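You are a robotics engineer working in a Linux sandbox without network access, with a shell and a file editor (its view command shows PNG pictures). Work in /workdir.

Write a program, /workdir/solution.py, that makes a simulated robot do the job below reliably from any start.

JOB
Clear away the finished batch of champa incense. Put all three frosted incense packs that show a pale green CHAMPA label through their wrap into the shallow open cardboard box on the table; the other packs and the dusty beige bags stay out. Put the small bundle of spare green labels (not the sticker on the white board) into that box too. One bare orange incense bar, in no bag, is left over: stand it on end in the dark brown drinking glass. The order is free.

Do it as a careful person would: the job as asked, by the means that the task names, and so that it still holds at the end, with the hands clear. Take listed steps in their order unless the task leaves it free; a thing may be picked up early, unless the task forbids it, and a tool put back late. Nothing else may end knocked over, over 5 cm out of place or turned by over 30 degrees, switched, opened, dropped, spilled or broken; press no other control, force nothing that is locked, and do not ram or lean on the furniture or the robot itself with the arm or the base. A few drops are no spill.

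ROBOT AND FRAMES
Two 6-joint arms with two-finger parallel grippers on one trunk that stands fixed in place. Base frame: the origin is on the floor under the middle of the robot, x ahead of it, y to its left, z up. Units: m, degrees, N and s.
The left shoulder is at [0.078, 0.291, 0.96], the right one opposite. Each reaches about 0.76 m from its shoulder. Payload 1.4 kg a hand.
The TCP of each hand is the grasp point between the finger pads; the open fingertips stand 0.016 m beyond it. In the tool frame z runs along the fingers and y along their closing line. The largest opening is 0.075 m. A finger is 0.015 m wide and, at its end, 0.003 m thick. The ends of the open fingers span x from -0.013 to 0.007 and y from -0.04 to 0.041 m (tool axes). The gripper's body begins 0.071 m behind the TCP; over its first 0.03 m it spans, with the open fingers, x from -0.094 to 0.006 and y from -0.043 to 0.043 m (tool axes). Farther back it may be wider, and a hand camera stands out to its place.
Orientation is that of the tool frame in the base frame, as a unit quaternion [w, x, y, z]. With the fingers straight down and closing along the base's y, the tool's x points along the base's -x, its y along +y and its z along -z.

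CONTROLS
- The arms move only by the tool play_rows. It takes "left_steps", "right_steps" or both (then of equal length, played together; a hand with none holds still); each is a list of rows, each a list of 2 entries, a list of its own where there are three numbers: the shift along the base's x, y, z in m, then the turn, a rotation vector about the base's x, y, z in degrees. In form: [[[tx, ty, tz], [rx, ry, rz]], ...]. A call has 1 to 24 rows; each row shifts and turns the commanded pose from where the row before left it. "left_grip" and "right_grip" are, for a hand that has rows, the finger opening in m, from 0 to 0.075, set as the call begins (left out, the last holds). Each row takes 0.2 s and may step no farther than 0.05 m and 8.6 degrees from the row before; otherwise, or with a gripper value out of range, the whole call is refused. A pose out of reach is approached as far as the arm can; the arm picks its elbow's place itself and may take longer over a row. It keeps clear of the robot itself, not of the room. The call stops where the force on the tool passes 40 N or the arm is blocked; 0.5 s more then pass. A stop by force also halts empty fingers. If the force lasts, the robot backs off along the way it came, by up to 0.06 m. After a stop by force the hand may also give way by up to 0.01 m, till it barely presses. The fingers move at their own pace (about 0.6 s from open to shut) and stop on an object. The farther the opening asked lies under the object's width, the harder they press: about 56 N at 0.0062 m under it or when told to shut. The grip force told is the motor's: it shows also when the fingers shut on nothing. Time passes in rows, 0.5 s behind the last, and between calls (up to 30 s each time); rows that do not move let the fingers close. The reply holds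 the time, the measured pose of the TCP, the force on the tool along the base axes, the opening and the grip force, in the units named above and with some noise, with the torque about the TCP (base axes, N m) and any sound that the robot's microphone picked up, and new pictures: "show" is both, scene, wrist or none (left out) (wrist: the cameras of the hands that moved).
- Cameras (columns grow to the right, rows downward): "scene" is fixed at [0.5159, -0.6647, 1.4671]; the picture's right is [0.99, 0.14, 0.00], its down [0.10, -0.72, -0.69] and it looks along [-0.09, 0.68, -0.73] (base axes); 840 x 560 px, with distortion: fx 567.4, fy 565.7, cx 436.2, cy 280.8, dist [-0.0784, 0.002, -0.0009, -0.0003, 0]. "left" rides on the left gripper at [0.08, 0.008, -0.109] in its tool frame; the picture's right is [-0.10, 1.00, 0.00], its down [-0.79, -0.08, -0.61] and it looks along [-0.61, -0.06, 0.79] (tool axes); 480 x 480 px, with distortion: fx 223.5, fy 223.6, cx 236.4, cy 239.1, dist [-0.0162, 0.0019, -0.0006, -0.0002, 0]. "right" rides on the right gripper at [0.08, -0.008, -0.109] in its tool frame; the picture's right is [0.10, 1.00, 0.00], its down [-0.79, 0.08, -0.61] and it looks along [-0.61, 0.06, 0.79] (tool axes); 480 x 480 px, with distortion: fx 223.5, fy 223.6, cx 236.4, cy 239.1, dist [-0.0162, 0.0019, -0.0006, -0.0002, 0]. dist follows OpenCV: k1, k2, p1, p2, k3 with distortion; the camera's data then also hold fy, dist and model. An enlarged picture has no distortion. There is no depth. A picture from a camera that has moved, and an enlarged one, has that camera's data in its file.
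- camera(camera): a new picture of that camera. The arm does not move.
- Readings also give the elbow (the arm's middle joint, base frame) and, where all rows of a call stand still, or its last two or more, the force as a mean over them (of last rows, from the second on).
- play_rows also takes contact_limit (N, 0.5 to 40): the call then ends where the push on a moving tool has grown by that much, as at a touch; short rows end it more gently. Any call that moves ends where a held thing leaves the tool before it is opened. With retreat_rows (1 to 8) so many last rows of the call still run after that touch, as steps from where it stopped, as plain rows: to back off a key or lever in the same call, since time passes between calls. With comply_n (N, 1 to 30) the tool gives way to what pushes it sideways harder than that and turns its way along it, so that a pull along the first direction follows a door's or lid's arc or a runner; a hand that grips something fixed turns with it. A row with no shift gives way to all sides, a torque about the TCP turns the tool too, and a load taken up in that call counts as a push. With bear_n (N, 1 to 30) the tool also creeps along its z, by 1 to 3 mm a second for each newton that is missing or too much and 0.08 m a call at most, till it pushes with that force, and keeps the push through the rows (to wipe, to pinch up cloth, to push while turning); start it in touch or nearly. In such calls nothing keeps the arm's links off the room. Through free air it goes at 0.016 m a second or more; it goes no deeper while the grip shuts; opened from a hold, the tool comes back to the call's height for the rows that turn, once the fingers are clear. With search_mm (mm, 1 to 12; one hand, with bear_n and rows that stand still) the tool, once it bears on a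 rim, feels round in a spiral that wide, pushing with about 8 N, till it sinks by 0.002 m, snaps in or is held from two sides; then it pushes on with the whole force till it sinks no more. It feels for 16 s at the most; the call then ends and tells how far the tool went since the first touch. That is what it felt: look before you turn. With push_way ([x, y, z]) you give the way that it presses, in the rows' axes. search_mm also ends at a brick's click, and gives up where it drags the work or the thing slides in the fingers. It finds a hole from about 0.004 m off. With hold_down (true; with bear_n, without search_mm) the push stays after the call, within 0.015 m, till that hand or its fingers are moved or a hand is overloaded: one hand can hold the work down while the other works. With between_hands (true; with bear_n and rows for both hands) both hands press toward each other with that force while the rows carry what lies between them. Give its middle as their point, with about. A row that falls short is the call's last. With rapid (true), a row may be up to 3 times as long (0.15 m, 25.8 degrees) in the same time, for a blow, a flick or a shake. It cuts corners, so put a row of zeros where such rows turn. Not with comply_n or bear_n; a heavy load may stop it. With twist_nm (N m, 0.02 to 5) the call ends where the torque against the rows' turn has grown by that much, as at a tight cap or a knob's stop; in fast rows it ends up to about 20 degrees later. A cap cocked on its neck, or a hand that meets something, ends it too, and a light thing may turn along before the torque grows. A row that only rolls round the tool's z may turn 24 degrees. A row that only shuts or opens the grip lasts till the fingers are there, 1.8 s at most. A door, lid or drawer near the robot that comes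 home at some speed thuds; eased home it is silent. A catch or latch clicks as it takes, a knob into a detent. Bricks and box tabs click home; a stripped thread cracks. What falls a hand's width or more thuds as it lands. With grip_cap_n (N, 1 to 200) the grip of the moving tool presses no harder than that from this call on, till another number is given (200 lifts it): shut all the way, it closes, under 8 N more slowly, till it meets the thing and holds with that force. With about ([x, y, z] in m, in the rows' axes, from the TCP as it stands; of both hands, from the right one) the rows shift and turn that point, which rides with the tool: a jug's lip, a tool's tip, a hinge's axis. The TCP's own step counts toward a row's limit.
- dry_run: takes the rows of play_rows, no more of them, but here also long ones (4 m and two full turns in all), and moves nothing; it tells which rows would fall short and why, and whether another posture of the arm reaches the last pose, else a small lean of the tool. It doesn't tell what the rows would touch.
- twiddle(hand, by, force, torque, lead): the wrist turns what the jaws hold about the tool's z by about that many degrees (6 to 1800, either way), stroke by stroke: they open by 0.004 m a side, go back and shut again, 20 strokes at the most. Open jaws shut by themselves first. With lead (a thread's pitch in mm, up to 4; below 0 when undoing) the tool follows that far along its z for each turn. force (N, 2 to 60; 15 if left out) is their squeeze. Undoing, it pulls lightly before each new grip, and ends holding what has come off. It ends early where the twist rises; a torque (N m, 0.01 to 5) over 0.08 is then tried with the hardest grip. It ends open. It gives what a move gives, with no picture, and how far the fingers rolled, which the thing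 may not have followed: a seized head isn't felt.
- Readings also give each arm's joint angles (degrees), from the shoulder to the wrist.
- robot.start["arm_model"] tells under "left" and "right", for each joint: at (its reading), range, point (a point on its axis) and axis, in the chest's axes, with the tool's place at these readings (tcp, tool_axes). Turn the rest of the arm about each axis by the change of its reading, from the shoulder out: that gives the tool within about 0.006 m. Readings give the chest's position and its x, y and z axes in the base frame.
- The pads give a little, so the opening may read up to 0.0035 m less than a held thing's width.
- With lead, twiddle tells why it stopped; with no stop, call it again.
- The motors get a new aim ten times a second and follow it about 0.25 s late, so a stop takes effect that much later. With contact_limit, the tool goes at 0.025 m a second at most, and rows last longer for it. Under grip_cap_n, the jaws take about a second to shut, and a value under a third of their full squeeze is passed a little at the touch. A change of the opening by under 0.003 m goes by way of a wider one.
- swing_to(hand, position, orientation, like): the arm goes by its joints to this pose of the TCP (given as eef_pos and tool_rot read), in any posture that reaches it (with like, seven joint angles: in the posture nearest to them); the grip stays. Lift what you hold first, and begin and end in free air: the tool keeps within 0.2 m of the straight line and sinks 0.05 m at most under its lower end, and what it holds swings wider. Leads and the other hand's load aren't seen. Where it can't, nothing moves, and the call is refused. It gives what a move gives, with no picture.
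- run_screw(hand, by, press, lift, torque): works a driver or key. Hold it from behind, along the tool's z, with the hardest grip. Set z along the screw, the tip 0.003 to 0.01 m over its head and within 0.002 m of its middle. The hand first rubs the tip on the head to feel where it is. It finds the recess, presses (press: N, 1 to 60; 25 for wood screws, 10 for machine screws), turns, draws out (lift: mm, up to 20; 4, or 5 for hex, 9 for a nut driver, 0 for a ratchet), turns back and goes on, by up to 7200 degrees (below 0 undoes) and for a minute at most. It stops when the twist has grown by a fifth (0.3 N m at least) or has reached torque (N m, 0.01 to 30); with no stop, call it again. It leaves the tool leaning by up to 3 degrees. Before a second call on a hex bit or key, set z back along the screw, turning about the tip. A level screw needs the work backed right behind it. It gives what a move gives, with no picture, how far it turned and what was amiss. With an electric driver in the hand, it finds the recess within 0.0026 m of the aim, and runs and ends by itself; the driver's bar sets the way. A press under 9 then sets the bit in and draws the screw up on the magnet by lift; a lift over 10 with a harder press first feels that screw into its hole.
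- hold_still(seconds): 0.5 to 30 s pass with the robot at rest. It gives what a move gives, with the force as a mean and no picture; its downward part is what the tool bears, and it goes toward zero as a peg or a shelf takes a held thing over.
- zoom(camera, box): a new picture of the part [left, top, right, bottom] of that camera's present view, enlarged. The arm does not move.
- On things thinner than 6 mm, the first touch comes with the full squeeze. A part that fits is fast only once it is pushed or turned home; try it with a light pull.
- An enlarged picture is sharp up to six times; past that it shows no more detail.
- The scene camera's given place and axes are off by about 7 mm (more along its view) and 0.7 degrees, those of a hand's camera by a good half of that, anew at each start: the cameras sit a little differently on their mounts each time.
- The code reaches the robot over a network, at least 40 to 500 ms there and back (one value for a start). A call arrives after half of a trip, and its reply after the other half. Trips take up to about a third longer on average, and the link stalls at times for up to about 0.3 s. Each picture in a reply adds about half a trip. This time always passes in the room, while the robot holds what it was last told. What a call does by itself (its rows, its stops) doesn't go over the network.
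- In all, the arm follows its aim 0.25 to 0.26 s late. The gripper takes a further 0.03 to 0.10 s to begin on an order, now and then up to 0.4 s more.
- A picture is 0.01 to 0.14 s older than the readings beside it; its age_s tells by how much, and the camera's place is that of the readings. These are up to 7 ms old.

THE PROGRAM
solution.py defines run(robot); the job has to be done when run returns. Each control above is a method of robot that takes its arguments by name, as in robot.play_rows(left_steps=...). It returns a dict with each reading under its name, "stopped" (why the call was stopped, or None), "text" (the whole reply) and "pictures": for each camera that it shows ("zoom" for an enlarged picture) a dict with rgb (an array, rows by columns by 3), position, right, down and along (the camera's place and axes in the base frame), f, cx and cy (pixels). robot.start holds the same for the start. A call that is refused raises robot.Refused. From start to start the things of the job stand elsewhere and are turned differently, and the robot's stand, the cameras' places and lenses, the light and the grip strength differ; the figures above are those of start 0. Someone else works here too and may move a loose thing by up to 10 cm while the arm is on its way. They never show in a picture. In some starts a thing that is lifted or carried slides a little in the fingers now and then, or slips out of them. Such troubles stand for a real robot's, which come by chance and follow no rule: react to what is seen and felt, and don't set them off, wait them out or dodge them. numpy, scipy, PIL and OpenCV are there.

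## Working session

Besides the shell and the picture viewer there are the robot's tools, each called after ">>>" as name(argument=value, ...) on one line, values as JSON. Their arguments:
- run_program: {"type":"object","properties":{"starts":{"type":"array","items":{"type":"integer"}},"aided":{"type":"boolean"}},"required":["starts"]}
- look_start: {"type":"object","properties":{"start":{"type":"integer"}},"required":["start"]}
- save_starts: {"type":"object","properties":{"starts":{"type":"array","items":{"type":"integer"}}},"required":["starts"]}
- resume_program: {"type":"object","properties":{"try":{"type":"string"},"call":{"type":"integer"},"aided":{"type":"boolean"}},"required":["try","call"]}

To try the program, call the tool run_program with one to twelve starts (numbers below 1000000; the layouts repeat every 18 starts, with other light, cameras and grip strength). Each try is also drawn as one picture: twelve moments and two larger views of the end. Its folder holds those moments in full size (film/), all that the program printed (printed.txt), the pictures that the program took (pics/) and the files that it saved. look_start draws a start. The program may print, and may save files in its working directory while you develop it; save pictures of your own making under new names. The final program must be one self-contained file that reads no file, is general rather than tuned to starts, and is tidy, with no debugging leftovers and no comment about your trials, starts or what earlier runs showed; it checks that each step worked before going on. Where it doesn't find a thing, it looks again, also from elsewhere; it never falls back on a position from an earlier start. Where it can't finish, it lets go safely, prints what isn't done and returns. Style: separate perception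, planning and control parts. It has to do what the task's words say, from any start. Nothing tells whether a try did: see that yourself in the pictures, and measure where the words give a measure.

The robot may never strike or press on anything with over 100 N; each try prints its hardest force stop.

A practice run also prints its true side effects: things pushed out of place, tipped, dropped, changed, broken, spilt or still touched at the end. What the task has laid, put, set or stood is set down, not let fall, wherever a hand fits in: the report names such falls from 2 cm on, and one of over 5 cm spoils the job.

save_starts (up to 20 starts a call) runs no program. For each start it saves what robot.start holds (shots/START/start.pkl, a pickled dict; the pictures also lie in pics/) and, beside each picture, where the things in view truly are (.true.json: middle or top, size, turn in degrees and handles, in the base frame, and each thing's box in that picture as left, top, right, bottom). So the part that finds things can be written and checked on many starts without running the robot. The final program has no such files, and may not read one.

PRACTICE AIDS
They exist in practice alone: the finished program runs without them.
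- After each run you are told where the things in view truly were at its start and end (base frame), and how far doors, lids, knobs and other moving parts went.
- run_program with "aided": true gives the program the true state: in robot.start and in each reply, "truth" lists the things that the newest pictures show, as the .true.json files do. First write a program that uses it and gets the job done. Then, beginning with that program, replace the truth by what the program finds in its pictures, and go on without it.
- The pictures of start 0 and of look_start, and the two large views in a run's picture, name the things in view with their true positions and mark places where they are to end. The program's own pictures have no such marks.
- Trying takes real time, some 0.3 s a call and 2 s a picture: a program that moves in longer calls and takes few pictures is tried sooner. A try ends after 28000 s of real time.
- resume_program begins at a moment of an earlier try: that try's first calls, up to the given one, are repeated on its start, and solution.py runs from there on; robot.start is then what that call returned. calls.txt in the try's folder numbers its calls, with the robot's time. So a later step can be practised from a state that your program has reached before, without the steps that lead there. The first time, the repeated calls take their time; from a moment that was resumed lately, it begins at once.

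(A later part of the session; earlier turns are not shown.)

>>> run_program(starts=[153,154,155,156,157,158,159,160,161,162,163,164])

```text
start 153: the program ran to its end; ended at 442 s after 145 calls; force stops 0; side effects: none; picture: runs/019_start153/film.png
truly, at the start (base frame, m): incense bar middle [0.42, 0.02, 0.755], turned -90.0 degrees; tumbler top [0.607, -0.058, 0.754], turned -11.0 degrees; incense pack middle [0.335, 0.074, 0.757], turned -85.0 degrees; order box top [0.457, -0.269, 0.754], turned -89.0 degrees; incense pack middle [0.436, 0.151, 0.758], turned -97.0 degrees; bundle of champa labels middle [0.589, 0.148, 0.755], turned 16.0 degrees; incense pack middle [0.422, 0.192, 0.757], turned -97.0 degrees; tape strip middle [0.25, 0.035, 0.75], turned -90.0 degrees; tape strip middle [0.25, -0.021, 0.75], turned -84.0 degrees; incense pack middle [0.415, 0.263, 0.757], turned -107.0 degrees; open order box middle [0.457, -0.269, 0.785], turned -89.0 degrees; label slip middle [0.479, 0.065, 0.751]; incense pack middle [0.419, 0.302, 0.763], turned -106.0 degrees; incense pack middle [0.415, 0.342, 0.761], turned -106.0 degrees; dark brown glass tumbler middle [0.607, -0.058, 0.813], turned -11.0 degrees; sealed bundle of cellophane bags middle [0.404, 0.421, 0.752]
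truly, at the end (base frame, m): incense bar middle [0.612, -0.065, 0.839], turned 90.0 degrees; tumbler top [0.607, -0.058, 0.754], turned -11.0 degrees; incense pack middle [0.456, -0.299, 0.761], turned -89.0 degrees; order box top [0.457, -0.269, 0.754], turned -89.0 degrees; incense pack middle [0.455, -0.239, 0.762], turned 90.0 degrees; bundle of champa labels middle [0.458, -0.312, 0.773], turned 91.0 degrees; incense pack middle [0.452, -0.27, 0.776], turned 90.0 degrees; packing tape roll middle [0.387, -0.471, 0.774], turned -90.0 degrees; new cellophane bag middle [0.399, 0.427, 0.755]; sealed bundle of cellophane bags middle [0.404, 0.421, 0.752]; crumpled empty bag middle [0.398, 0.552, 0.762]; incense pack middle [0.415, 0.342, 0.761], turned -106.0 degrees; crumpled empty bag middle [0.459, 0.482, 0.757]; incense pack middle [0.419, 0.302, 0.763], turned -106.0 degrees; incense pack middle [0.415, 0.263, 0.757], turned -107.0 degrees; open order box middle [0.457, -0.269, 0.785], turned -89.0 degrees
Another try is needed: it has slipped from the fingers.

start 154: the program ran to its end; ended at 324 s after 114 calls; force stops 0; side effects: none; picture: runs/019_start154/film.png
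truly, at the start (base frame, m): incense bar middle [0.298, 0.075, 0.755], turned -63.0 degrees; tumbler top [0.561, -0.059, 0.754], turned -168.0 degrees; incense pack middle [0.378, 0.165, 0.757], turned -96.0 degrees; order box top [0.33, -0.123, 0.754], turned -79.0 degrees; incense pack middle [0.386, 0.201, 0.758], turned -97.0 degrees; bundle of champa labels middle [0.602, 0.2, 0.755], turned 70.0 degrees; incense pack middle [0.372, 0.242, 0.757], turned -97.0 degrees; open order box middle [0.33, -0.123, 0.785], turned -79.0 degrees; tape strip middle [0.2, 0.029, 0.75], turned -84.0 degrees; tape strip middle [0.2, 0.085, 0.75], turned -90.0 degrees; incense pack middle [0.365, 0.313, 0.757], turned -107.0 degrees; label slip middle [0.429, 0.115, 0.751]; incense pack middle [0.369, 0.352, 0.763], turned -106.0 degrees; incense pack middle [0.365, 0.392, 0.761], turned -106.0 degrees; dark brown glass tumbler middle [0.561, -0.059, 0.813], turned -168.0 degrees; small steel bowl middle [0.56, 0.288, 0.77], turned -90.0 degrees
truly, at the end (base frame, m): incense bar middle [0.573, -0.07, 0.839], turned -164.0 degrees; tumbler top [0.561, -0.059, 0.754], turned -168.0 degrees; incense pack middle [0.331, -0.089, 0.761], turned -78.0 degrees; order box top [0.33, -0.123, 0.754], turned -79.0 degrees; incense pack middle [0.336, -0.157, 0.762], turned 101.0 degrees; bundle of champa labels middle [0.33, -0.15, 0.776], turned 54.0 degrees; incense pack middle [0.324, -0.094, 0.774], turned -79.0 degrees; packing tape roll middle [0.337, -0.421, 0.774], turned -90.0 degrees; new cellophane bag middle [0.349, 0.477, 0.755]; sealed bundle of cellophane bags middle [0.354, 0.471, 0.752]; incense pack middle [0.365, 0.392, 0.761], turned -106.0 degrees; incense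 pack middle [0.369, 0.352, 0.763], turned -106.0 degrees; crumpled empty bag middle [0.348, 0.602, 0.762]; incense pack middle [0.365, 0.313, 0.757], turned -107.0 degrees; crumpled empty bag middle [0.409, 0.532, 0.757]; mobile phone middle [0.475, -0.515, 0.754], turned -82.0 degrees

start 155: the program ran to its end; ended at 294 s after 103 calls; force stops 0; side effects: none; picture: runs/019_start155/film.png
truly, at the start (base frame, m): incense bar middle [0.381, 0.067, 0.755], turned -127.0 degrees; tumbler top [0.618, -0.021, 0.754], turned -12.0 degrees; incense pack middle [0.428, 0.165, 0.757], turned -96.0 degrees; order box top [0.356, -0.165, 0.754], turned -100.0 degrees; incense pack middle [0.436, 0.201, 0.758], turned -97.0 degrees; bundle of champa labels middle [0.657, 0.192, 0.755], turned 178.0 degrees; incense pack middle [0.422, 0.242, 0.757], turned -97.0 degrees; open order box middle [0.356, -0.165, 0.785], turned -100.0 degrees; tape strip middle [0.25, 0.085, 0.75], turned -90.0 degrees; tape strip middle [0.25, 0.029, 0.75], turned -84.0 degrees; label slip middle [0.479, 0.115, 0.751]; incense pack middle [0.415, 0.313, 0.757], turned -107.0 degrees; incense pack middle [0.419, 0.352, 0.763], turned -106.0 degrees; incense pack middle [0.415, 0.392, 0.761], turned -106.0 degrees; small steel bowl middle [0.61, 0.288, 0.77], turned -90.0 degrees; dark brown glass tumbler middle [0.618, -0.021, 0.813], turned -12.0 degrees
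truly, at the end (base frame, m): incense bar middle [0.632, -0.018, 0.839], turned 89.0 degrees; tumbler top [0.618, -0.021, 0.754], turned -12.0 degrees; incense pack middle [0.346, -0.131, 0.761], turned -100.0 degrees; order box top [0.356, -0.165, 0.754], turned -100.0 degrees; incense pack middle [0.357, -0.198, 0.762], turned 80.0 degrees; bundle of champa labels middle [0.362, -0.169, 0.782], turned 73.0 degrees; incense pack middle [0.345, -0.132, 0.774], turned -100.0 degrees; packing tape roll middle [0.387, -0.421, 0.774], turned -90.0 degrees; new cellophane bag middle [0.399, 0.477, 0.755]; sealed bundle of cellophane bags middle [0.404, 0.471, 0.752]; incense pack middle [0.415, 0.392, 0.761], turned -106.0 degrees; incense pack middle [0.419, 0.352, 0.763], turned -106.0 degrees; incense pack middle [0.415, 0.313, 0.757], turned -107.0 degrees; crumpled empty bag middle [0.398, 0.602, 0.762]; crumpled empty bag middle [0.459, 0.532, 0.757]; new cellophane bag middle [0.438, -0.625, 0.75]

start 156: the program ran to its end; ended at 403 s after 147 calls; force stops 0; side effects: none; picture: runs/019_start156/film.png
truly, at the start (base frame, m): incense bar middle [0.396, 0.025, 0.755], turned -115.0 degrees; tumbler top [0.673, -0.054, 0.754], turned -27.0 degrees; incense pack middle [0.478, 0.115, 0.757], turned -96.0 degrees; order box top [0.443, -0.171, 0.754], turned -88.0 degrees; incense pack middle [0.486, 0.151, 0.758], turned -97.0 degrees; bundle of champa labels middle [0.616, 0.063, 0.755], turned 44.0 degrees; incense pack middle [0.472, 0.192, 0.757], turned -97.0 degrees; open order box middle [0.443, -0.171, 0.785], turned -88.0 degrees; incense pack middle [0.465, 0.263, 0.757], turned -107.0 degrees; label slip middle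 [0.529, 0.065, 0.751]; incense pack middle [0.469, 0.302, 0.763], turned -106.0 degrees; incense pack middle [0.465, 0.342, 0.761], turned -106.0 degrees; packing tape roll middle [0.437, -0.471, 0.774], turned -90.0 degrees; dark brown glass tumbler middle [0.673, -0.054, 0.813], turned -27.0 degrees
truly, at the end (base frame, m): incense bar middle [0.686, -0.051, 0.839], turned 73.0 degrees; incense pack middle [0.444, -0.137, 0.761], turned -87.0 degrees; order box top [0.443, -0.171, 0.754], turned -88.0 degrees; incense pack middle [0.45, -0.196, 0.762], turned -88.0 degrees; bundle of champa labels middle [0.394, -0.124, 0.773], turned -4.0 degrees; incense pack middle [0.451, -0.173, 0.776], turned -86.0 degrees; new cellophane bag middle [0.449, 0.427, 0.755]; packing tape roll middle [0.437, -0.471, 0.774], turned -90.0 degrees; sealed bundle of cellophane bags middle [0.454, 0.421, 0.752]; crumpled empty bag middle [0.448, 0.552, 0.762]; incense pack middle [0.465, 0.342, 0.761], turned -106.0 degrees; incense pack middle [0.469, 0.302, 0.763], turned -106.0 degrees; crumpled empty bag middle [0.509, 0.482, 0.757]; incense pack middle [0.465, 0.263, 0.757], turned -107.0 degrees; open order box middle [0.443, -0.171, 0.785], turned -88.0 degrees; new cellophane bag middle [0.488, -0.675, 0.75]
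Another try is needed: it has slipped from the fingers.
Another try is needed: it has slipped from the fingers.

start 157: the program ran to its end; ended at 267 s after 97 calls; force stops 0; side effects: none; picture: runs/019_start157/film.png
truly, at the start (base frame, m): incense bar middle [0.371, 0.032, 0.755], turned -90.0 degrees; tumbler top [0.597, -0.093, 0.754], turned 38.0 degrees; incense pack middle [0.428, 0.115, 0.757], turned -96.0 degrees; order box top [0.413, -0.128, 0.754], turned 4.0 degrees; incense pack middle [0.436, 0.152, 0.758], turned -97.0 degrees; bundle of champa labels middle [0.555, 0.046, 0.755], turned -71.0 degrees; incense pack middle [0.422, 0.192, 0.757], turned -97.0 degrees; tape strip middle [0.25, -0.021, 0.75], turned -84.0 degrees; open order box middle [0.413, -0.128, 0.785], turned 4.0 degrees; tape strip middle [0.25, 0.035, 0.75], turned -90.0 degrees; incense pack middle [0.415, 0.263, 0.757], turned -107.0 degrees; incense pack middle [0.419, 0.302, 0.763], turned -106.0 degrees; incense pack middle [0.415, 0.342, 0.761], turned -106.0 degrees; label slip middle [0.479, 0.065, 0.751]; sealed bundle of cellophane bags middle [0.404, 0.421, 0.752]; new cellophane bag middle [0.399, 0.427, 0.755]
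truly, at the end (base frame, m): incense bar middle [0.611, -0.09, 0.839], turned 101.0 degrees; incense pack middle [0.386, -0.116, 0.761], turned -176.0 degrees; order box top [0.414, -0.128, 0.754], turned 4.0 degrees; incense pack middle [0.452, -0.129, 0.762], turned -177.0 degrees; bundle of champa labels middle [0.39, -0.134, 0.773], turned -6.0 degrees; incense pack middle [0.427, -0.119, 0.773], turned -177.0 degrees; packing tape roll middle [0.387, -0.471, 0.774], turned -90.0 degrees; new cellophane bag middle [0.399, 0.427, 0.755]; sealed bundle of cellophane bags middle [0.404, 0.421, 0.752]; crumpled empty bag middle [0.398, 0.553, 0.762]; incense pack middle [0.415, 0.342, 0.761], turned -106.0 degrees; incense pack middle [0.419, 0.302, 0.763], turned -106.0 degrees; crumpled empty bag middle [0.459, 0.482, 0.757]; incense pack middle [0.415, 0.263, 0.757], turned -107.0 degrees; new cellophane bag middle [0.438, -0.675, 0.75]; mobile phone middle [0.525, -0.565, 0.754], turned -82.0 degrees

start 158: the program ran to its end; ended at 350 s after 127 calls; force stops 0; side effects: none; picture: runs/019_start158/film.png
truly, at the start (base frame, m): incense bar middle [0.368, 0.106, 0.755], turned -91.0 degrees; tumbler top [0.615, -0.016, 0.754], turned -80.0 degrees; incense pack middle [0.428, 0.165, 0.757], turned -96.0 degrees; order box top [0.44, -0.144, 0.754], turned 180.0 degrees; incense pack middle [0.436, 0.201, 0.758], turned -97.0 degrees; bundle of champa labels middle [0.52, 0.038, 0.755], turned -98.0 degrees; incense pack middle [0.422, 0.242, 0.757], turned -97.0 degrees; tape strip middle [0.25, 0.085, 0.75], turned -90.0 degrees; open order box middle [0.44, -0.144, 0.785], turned 180.0 degrees; incense pack middle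 [0.415, 0.313, 0.757], turned -107.0 degrees; incense pack middle [0.419, 0.352, 0.763], turned -106.0 degrees; label slip middle [0.479, 0.115, 0.75]; incense pack middle [0.415, 0.392, 0.761], turned -106.0 degrees; sealed bundle of cellophane bags middle [0.404, 0.471, 0.752]; new cellophane bag middle [0.399, 0.477, 0.755]; packing tape roll middle [0.387, -0.421, 0.774], turned -90.0 degrees
truly, at the end (base frame, m): incense bar middle [0.627, -0.029, 0.839], turned -131.0 degrees; tumbler top [0.615, -0.016, 0.754], turned -80.0 degrees; incense pack middle [0.402, -0.131, 0.761], turned 180.0 degrees; order box top [0.44, -0.144, 0.754], turned 180.0 degrees; incense pack middle [0.47, -0.133, 0.762], turned 0.0 degrees; bundle of champa labels middle [0.392, -0.138, 0.773], turned -180.0 degrees; incense pack middle [0.442, -0.139, 0.771], turned 180.0 degrees; packing tape roll middle [0.387, -0.421, 0.774], turned -90.0 degrees; new cellophane bag middle [0.399, 0.477, 0.755]; sealed bundle of cellophane bags middle [0.404, 0.471, 0.752]; incense pack middle [0.415, 0.392, 0.761], turned -106.0 degrees; incense pack middle [0.419, 0.352, 0.763], turned -106.0 degrees; incense pack middle [0.415, 0.313, 0.757], turned -107.0 degrees; new cellophane bag middle [0.438, -0.625, 0.75]; mobile phone middle [0.525, -0.515, 0.754], turned -82.0 degrees; new cellophane bag middle [0.438, -0.705, 0.75]

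start 159: the program ran to its end; ended at 415 s after 152 calls; force stops 0; side effects: none; picture: runs/019_start159/film.png
truly, at the start (base frame, m): incense bar middle [0.495, 0.011, 0.755], turned 82.0 degrees; tumbler top [0.677, -0.083, 0.754], turned -152.0 degrees; incense pack middle [0.478, 0.115, 0.757], turned -96.0 degrees; order box top [0.406, -0.238, 0.754], turned -11.0 degrees; incense pack middle [0.486, 0.151, 0.758], turned -97.0 degrees; bundle of champa labels middle [0.659, 0.144, 0.755], turned 24.0 degrees; incense pack middle [0.472, 0.192, 0.757], turned -97.0 degrees; open order box middle [0.406, -0.238, 0.785], turned -11.0 degrees; incense pack middle [0.465, 0.263, 0.757], turned -107.0 degrees; label slip middle [0.529, 0.065, 0.751]; incense pack middle [0.469, 0.302, 0.763], turned -106.0 degrees; incense pack middle [0.465, 0.342, 0.761], turned -106.0 degrees
truly, at the end (base frame, m): incense bar middle [0.686, -0.076, 0.839], turned -88.0 degrees; tumbler top [0.677, -0.083, 0.754], turned -152.0 degrees; incense pack middle [0.44, -0.245, 0.761], turned 170.0 degrees; order box top [0.404, -0.238, 0.754], turned -11.0 degrees; incense pack middle [0.385, -0.232, 0.762], turned 170.0 degrees; bundle of champa labels middle [0.406, -0.195, 0.781], turned -103.0 degrees; incense pack middle [0.421, -0.254, 0.774], turned 168.0 degrees; packing tape roll middle [0.437, -0.471, 0.774], turned -90.0 degrees; new cellophane bag middle [0.449, 0.427, 0.755]; sealed bundle of cellophane bags middle [0.454, 0.421, 0.752]; crumpled empty bag middle [0.448, 0.552, 0.762]; incense pack middle [0.465, 0.342, 0.761], turned -106.0 degrees; open order box middle [0.404, -0.238, 0.785], turned -11.0 degrees; incense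 pack middle [0.469, 0.302, 0.763], turned -106.0 degrees; crumpled empty bag middle [0.509, 0.482, 0.757]; incense pack middle [0.465, 0.263, 0.757], turned -107.0 degrees

start 160: the program ran to its end; ended at 328 s after 133 calls; force stops 0; side effects: none; picture: runs/019_start160/film.png
truly, at the start (base frame, m): incense bar middle [0.406, 0.079, 0.755], turned 94.0 degrees; tumbler top [0.638, -0.094, 0.754], turned 174.0 degrees; incense pack middle [0.428, 0.165, 0.757], turned -96.0 degrees; order box top [0.445, -0.099, 0.754], turned 11.0 degrees; incense pack middle [0.436, 0.201, 0.758], turned -97.0 degrees; bundle of champa labels middle [0.582, 0.188, 0.755], turned -35.0 degrees; incense pack middle [0.422, 0.242, 0.757], turned -97.0 degrees; tape strip middle [0.25, 0.085, 0.75], turned -90.0 degrees; open order box middle [0.445, -0.099, 0.785], turned 11.0 degrees; incense pack middle [0.415, 0.313, 0.757], turned -107.0 degrees; label slip middle [0.479, 0.115, 0.751]; incense pack middle [0.419, 0.352, 0.763], turned -106.0 degrees; incense pack middle [0.415, 0.392, 0.761], turned -106.0 degrees; sealed bundle of cellophane bags middle [0.404, 0.471, 0.752]; new cellophane bag middle [0.399, 0.477, 0.755]; small steel bowl middle [0.61, 0.288, 0.77], turned -90.0 degrees
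truly, at the end (base frame, m): incense bar middle [0.642, -0.089, 0.839], turned -90.0 degrees; tumbler top [0.638, -0.094, 0.754], turned 174.0 degrees; incense pack middle [0.41, -0.091, 0.761], turned -169.0 degrees; order box top [0.451, -0.099, 0.754], turned 11.0 degrees; incense pack middle [0.454, -0.108, 0.771], turned -168.0 degrees; bundle of champa labels middle [0.392, -0.047, 0.773], turned -178.0 degrees; incense pack middle [0.481, -0.087, 0.761], turned -168.0 degrees; packing tape roll middle [0.387, -0.421, 0.774], turned -90.0 degrees; new cellophane bag middle [0.399, 0.477, 0.755]; sealed bundle of cellophane bags middle [0.404, 0.471, 0.752]; incense pack middle [0.415, 0.392, 0.761], turned -106.0 degrees; incense pack middle [0.419, 0.352, 0.763], turned -106.0 degrees; incense pack middle [0.415, 0.313, 0.757], turned -107.0 degrees; crumpled empty bag middle [0.398, 0.602, 0.762]; crumpled empty bag middle [0.459, 0.532, 0.757]; new cellophane bag middle [0.438, -0.625, 0.75]

start 161: the program ran to its end; ended at 294 s after 122 calls; force stops 0; side effects: none; picture: runs/019_start161/film.png
truly, at the start (base frame, m): incense bar middle [0.375, 0.012, 0.755], turned -110.0 degrees; tumbler top [0.63, -0.128, 0.754], turned -55.0 degrees; incense pack middle [0.428, 0.115, 0.757], turned -96.0 degrees; order box top [0.395, -0.252, 0.754], turned -99.0 degrees; incense pack middle [0.436, 0.151, 0.758], turned -97.0 degrees; bundle of champa labels middle [0.566, 0.065, 0.755], turned 66.0 degrees; incense pack middle [0.422, 0.192, 0.757], turned -97.0 degrees; tape strip middle [0.25, 0.035, 0.75], turned -90.0 degrees; open order box middle [0.395, -0.252, 0.785], turned -99.0 degrees; label slip middle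 [0.479, 0.065, 0.751]; incense pack middle [0.415, 0.263, 0.757], turned -107.0 degrees; incense pack middle [0.419, 0.302, 0.763], turned -106.0 degrees; packing tape roll middle [0.387, -0.471, 0.774], turned -90.0 degrees; incense pack middle [0.415, 0.342, 0.761], turned -106.0 degrees; dark brown glass tumbler middle [0.63, -0.128, 0.813], turned -55.0 degrees
truly, at the end (base frame, m): incense bar middle [0.642, -0.127, 0.839], turned -105.0 degrees; incense pack middle [0.387, -0.22, 0.761], turned -99.0 degrees; order box top [0.395, -0.252, 0.754], turned -99.0 degrees; incense pack middle [0.391, -0.283, 0.762], turned 81.0 degrees; bundle of champa labels middle [0.355, -0.2, 0.773], turned -9.0 degrees; incense pack middle [0.397, -0.253, 0.776], turned 81.0 degrees; packing tape roll middle [0.387, -0.471, 0.774], turned -90.0 degrees; new cellophane bag middle [0.399, 0.427, 0.755]; sealed bundle of cellophane bags middle [0.404, 0.421, 0.752]; crumpled empty bag middle [0.398, 0.552, 0.762]; incense pack middle [0.415, 0.342, 0.761], turned -106.0 degrees; crumpled empty bag middle [0.459, 0.482, 0.757]; incense pack middle [0.419, 0.302, 0.763], turned -106.0 degrees; open order box middle [0.395, -0.252, 0.785], turned -99.0 degrees; incense pack middle [0.415, 0.263, 0.757], turned -107.0 degrees; mobile phone middle [0.525, -0.565, 0.754], turned -82.0 degrees

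start 162: the program ran to its end; ended at 402 s after 154 calls; force stops 0; side effects: none; picture: runs/019_start162/film.png
truly, at the start (base frame, m): incense bar middle [0.47, 0.02, 0.755], turned -90.0 degrees; tumbler top [0.627, -0.043, 0.754], turned -157.0 degrees; incense pack middle [0.362, 0.083, 0.757], turned 84.0 degrees; order box top [0.414, -0.216, 0.754], turned -19.0 degrees; incense pack middle [0.486, 0.151, 0.758], turned -97.0 degrees; bundle of champa labels middle [0.686, 0.141, 0.755], turned 19.0 degrees; incense pack middle [0.472, 0.192, 0.757], turned -97.0 degrees; open order box middle [0.414, -0.216, 0.785], turned -19.0 degrees; tape strip middle [0.3, 0.035, 0.75], turned -90.0 degrees; tape strip middle [0.3, -0.021, 0.75], turned -84.0 degrees; incense pack middle [0.465, 0.263, 0.757], turned -107.0 degrees; incense pack middle [0.469, 0.302, 0.763], turned -106.0 degrees; label slip middle [0.529, 0.065, 0.751]; incense pack middle [0.465, 0.342, 0.761], turned -106.0 degrees; dark brown glass tumbler middle [0.627, -0.043, 0.813], turned -157.0 degrees; sealed bundle of cellophane bags middle [0.454, 0.421, 0.752]
truly, at the end (base frame, m): incense bar middle [0.633, -0.042, 0.839], turned 92.0 degrees; tumbler top [0.627, -0.043, 0.754], turned -157.0 degrees; incense pack middle [0.442, -0.229, 0.761], turned 161.0 degrees; order box top [0.414, -0.216, 0.754], turned -19.0 degrees; incense pack middle [0.387, -0.201, 0.762], turned 162.0 degrees; bundle of champa labels middle [0.418, -0.232, 0.786], turned -26.0 degrees; incense pack middle [0.431, -0.222, 0.774], turned -19.0 degrees; packing tape roll middle [0.437, -0.471, 0.774], turned -90.0 degrees; new cellophane bag middle [0.449, 0.427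, 0.755]; sealed bundle of cellophane bags middle [0.454, 0.421, 0.752]; crumpled empty bag middle [0.448, 0.552, 0.762]; incense pack middle [0.465, 0.342, 0.761], turned -106.0 degrees; open order box middle [0.414, -0.216, 0.785], turned -19.0 degrees; incense pack middle [0.469, 0.302, 0.763], turned -106.0 degrees; crumpled empty bag middle [0.509, 0.482, 0.757]; incense pack middle [0.465, 0.263, 0.757], turned -107.0 degrees
Another try is needed: it is not where it was seen.

start 163: the program ran to its end; ended at 367 s after 146 calls; force stops 0; side effects: none; picture: runs/019_start163/film.png
truly, at the start (base frame, m): incense bar middle [0.382, 0.004, 0.755], turned 78.0 degrees; tumbler top [0.61, -0.081, 0.754], turned 108.0 degrees; incense pack middle [0.428, 0.115, 0.757], turned -96.0 degrees; order box top [0.38, -0.164, 0.754], turned 97.0 degrees; incense pack middle [0.436, 0.151, 0.758], turned -97.0 degrees; bundle of champa labels middle [0.624, 0.135, 0.755], turned 121.0 degrees; incense pack middle [0.422, 0.192, 0.757], turned -97.0 degrees; open order box middle [0.38, -0.164, 0.785], turned 97.0 degrees; tape strip middle [0.25, 0.035, 0.75], turned -90.0 degrees; tape strip middle [0.25, -0.021, 0.75], turned -84.0 degrees; incense pack middle [0.415, 0.263, 0.757], turned -107.0 degrees; label slip middle [0.479, 0.065, 0.751]; incense pack middle [0.419, 0.302, 0.763], turned -106.0 degrees; incense pack middle [0.415, 0.342, 0.761], turned -106.0 degrees; dark brown glass tumbler middle [0.61, -0.081, 0.813], turned 108.0 degrees; packing tape roll middle [0.387, -0.471, 0.774], turned -90.0 degrees
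truly, at the end (base frame, m): incense bar middle [0.622, -0.084, 0.839], turned -83.0 degrees; tumbler top [0.61, -0.081, 0.754], turned 108.0 degrees; incense pack middle [0.375, -0.136, 0.761], turned 96.0 degrees; order box top [0.38, -0.164, 0.754], turned 97.0 degrees; incense pack middle [0.385, -0.21, 0.762], turned 96.0 degrees; bundle of champa labels middle [0.471, -0.117, 0.767], turned 6.0 degrees; incense pack middle [0.399, -0.174, 0.769], turned 96.0 degrees; packing tape roll middle [0.387, -0.471, 0.774], turned -90.0 degrees; new cellophane bag middle [0.399, 0.427, 0.755]; sealed bundle of cellophane bags middle [0.404, 0.421, 0.752]; crumpled empty bag middle [0.398, 0.552, 0.762]; incense pack middle [0.415, 0.342, 0.761], turned -106.0 degrees; incense pack middle [0.419, 0.302, 0.763], turned -106.0 degrees; crumpled empty bag middle [0.459, 0.482, 0.757]; incense pack middle [0.415, 0.263, 0.757], turned -107.0 degrees; open order box middle [0.38, -0.164, 0.785], turned 97.0 degrees

start 164: the program ran to its end; ended at 353 s after 119 calls; force stops 0; side effects: none; picture: runs/019_start164/film.png
truly, at the start (base frame, m): incense bar middle [0.376, 0.066, 0.755], turned 102.0 degrees; tumbler top [0.562, -0.054, 0.754], turned 102.0 degrees; incense pack middle [0.333, 0.128, 0.757], turned 91.0 degrees; order box top [0.357, -0.158, 0.754], turned 166.0 degrees; incense pack middle [0.436, 0.201, 0.758], turned -97.0 degrees; bundle of champa labels middle [0.598, 0.204, 0.755], turned 106.0 degrees; incense pack middle [0.422, 0.242, 0.757], turned -97.0 degrees; open order box middle [0.357, -0.158, 0.785], turned 166.0 degrees; tape strip middle [0.25, 0.085, 0.75], turned -90.0 degrees; tape strip middle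 [0.25, 0.029, 0.75], turned -84.0 degrees; label slip middle [0.479, 0.115, 0.751]; incense pack middle [0.415, 0.313, 0.757], turned -107.0 degrees; incense pack middle [0.419, 0.352, 0.763], turned -106.0 degrees; dark brown glass tumbler middle [0.562, -0.054, 0.813], turned 102.0 degrees; incense pack middle [0.415, 0.392, 0.761], turned -106.0 degrees; packing tape roll middle [0.387, -0.421, 0.774], turned -90.0 degrees
truly, at the end (base frame, m): incense bar middle [0.571, -0.063, 0.839], turned 58.0 degrees; tumbler top [0.562, -0.054, 0.754], turned 102.0 degrees; incense pack middle [0.33, -0.137, 0.761], turned 166.0 degrees; order box top [0.357, -0.158, 0.754], turned 166.0 degrees; incense pack middle [0.395, -0.163, 0.762], turned 167.0 degrees; bundle of champa labels middle [0.322, -0.152, 0.773], turned 77.0 degrees; incense pack middle [0.365, -0.167, 0.771], turned 167.0 degrees; packing tape roll middle [0.387, -0.421, 0.774], turned -90.0 degrees; new cellophane bag middle [0.399, 0.477, 0.755]; sealed bundle of cellophane bags middle [0.404, 0.471, 0.752]; incense pack middle [0.415, 0.392, 0.761], turned -106.0 degrees; incense pack middle [0.419, 0.352, 0.763], turned -106.0 degrees; incense pack middle [0.415, 0.313, 0.757], turned -107.0 degrees; crumpled empty bag middle [0.459, 0.532, 0.757]; new cellophane bag middle [0.438, -0.625, 0.75]; open order box middle [0.357, -0.158, 0.785], turned 166.0 degrees
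```

```bash
cd /workdir/dev; cat > t52.py <<'E'
import glob, cv2, numpy as np, sys
tiles=[]
for d in sorted(glob.glob(f'../runs/{sys.argv[1]}_start*')):
    f=sorted(glob.glob(d+'/pics/*_scene.png'))[-1]
    im=cv2.imread(f)[90:560,200:720]
    im=cv2.resize(im,(468,423),interpolation=cv2.INTER_AREA)
    cv2.putText(im,d.split('start')[1],(5,22),0,0.8,(0,255,255),2); tiles.append(im)
while len(tiles)%4: tiles.append(np.zeros_like(tiles[0]))
cv2.imwrite('../pics/v.png',np.vstack([np.hstack(tiles[i:i+4]) for i in range(0,len(tiles),4)]))
E
python t52.py 019
python - <<'E'
import numpy as np
# box (x,y,turn), packs (x,y,z,turn)*3, bundle, bar, glass -- the true end poses of run 019
R={153:((.457,-.269,-89),[(.456,-.299,.761,-89),(.455,-.239,.762,90),(.452,-.27,.776,90)],(.458,-.312,.773,91),(.612,-.065,.839),(.607,-.058)),
154:((.33,-.123,-79),[(.331,-.089,.761,-78),(.336,-.157,.762,101),(.324,-.094,.774,-79)],(.33,-.15,.776,54),(.573,-.07,.839),(.561,-.059)),
155:((.356,-.165,-100),[(.346,-.131,.761,-100),(.357,-.198,.762,80),(.345,-.132,.774,-100)],(.362,-.169,.782,73),(.632,-.018,.839),(.618,-.021)),
156:((.443,-.171,-88),[(.444,-.137,.761,-87),(.45,-.196,.762,-88),(.451,-.173,.776,-86)],(.394,-.124,.773,-4),(.686,-.051,.839),(.673,-.054)),
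157:((.414,-.128,4),[(.386,-.116,.761,-176),(.452,-.129,.762,-177),(.427,-.119,.773,-177)],(.39,-.134,.773,-6),(.611,-.09,.839),(.597,-.093)),
158:((.44,-.144,180),[(.402,-.131,.761,180),(.47,-.133,.762,0),(.442,-.139,.771,180)],(.392,-.138,.773,-180),(.627,-.029,.839),(.615,-.016)),
159:((.404,-.238,-11),[(.44,-.245,.761,170),(.385,-.232,.762,170),(.421,-.254,.774,168)],(.406,-.195,.781,-103),(.686,-.076,.839),(.677,-.083)),
160:((.451,-.099,11),[(.41,-.091,.761,-169),(.454,-.108,.771,-168),(.481,-.087,.761,-168)],(.392,-.047,.773,-178),(.642,-.089,.839),(.638,-.094)),
161:((.395,-.252,-99),[(.387,-.22,.761,-99),(.391,-.283,.762,81),(.397,-.253,.776,81)],(.355,-.2,.773,-9),(.642,-.127,.839),(.63,-.128)),
162:((.414,-.216,-19),[(.442,-.229,.761,161),(.387,-.201,.762,162),(.431,-.222,.774,-19)],(.418,-.232,.786,-26),(.633,-.042,.839),(.627,-.043)),
163:((.38,-.164,97),[(.375,-.136,.761,96),(.385,-.21,.762,96),(.399,-.174,.769,96)],(.471,-.117,.767,6),(.622,-.084,.839),(.61,-.081)),
164:((.357,-.158,166),[(.33,-.137,.761,166),(.395,-.163,.762,167),(.365,-.167,.771,167)],(.322,-.152,.773,77),(.571,-.063,.839),(.562,-.054))}
def rot(a): a=np.radians(a); return np.array([[np.cos(a),-np.sin(a)],[np.sin(a),np.cos(a)]])
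C=np.array([(1,1),(1,-1),(-1,1),(-1,-1)])
for s,(b,ps,bu,bar,g) in R.items():
    gaps=[]
    for t,sz in [(p,(.042,.186)) for p in ps]+[(bu,(.034,.048))]:
        c=(np.array(t[:2])+C*np.array(sz)/2@rot(t[3]).T-b[:2])@rot(b[2]); gaps.append((np.array([.11,.13])-abs(c)).min())
    print(s,'least gap to the box outline mm',round(min(gaps)*1000),'highest middle under rim mm',round((.82-max(t[2] for t in ps+[bu]))*1000),'bar off glass axis mm',round(np.hypot(bar[0]-g[0],bar[1]-g[1])*1000),'z',bar[2])
E
```

```text
153 least gap to the box outline mm 32 highest middle under rim mm 44 bar off glass axis mm 9 z 0.839
154 least gap to the box outline mm 29 highest middle under rim mm 44 bar off glass axis mm 16 z 0.839
155 least gap to the box outline mm 20 highest middle under rim mm 38 bar off glass axis mm 14 z 0.839
156 least gap to the box outline mm 28 highest middle under rim mm 44 bar off glass axis mm 13 z 0.839
157 least gap to the box outline mm 23 highest middle under rim mm 47 bar off glass axis mm 14 z 0.839
158 least gap to the box outline mm 24 highest middle under rim mm 47 bar off glass axis mm 18 z 0.839
159 least gap to the box outline mm 24 highest middle under rim mm 39 bar off glass axis mm 11 z 0.839
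160 least gap to the box outline mm 21 highest middle under rim mm 47 bar off glass axis mm 6 z 0.839
161 least gap to the box outline mm 24 highest middle under rim mm 44 bar off glass axis mm 12 z 0.839
162 least gap to the box outline mm 31 highest middle under rim mm 34 bar off glass axis mm 6 z 0.839
163 least gap to the box outline mm 17 highest middle under rim mm 51 bar off glass axis mm 12 z 0.839
164 least gap to the box outline mm 23 highest middle under rim mm 47 bar off glass axis mm 13 z 0.839
```

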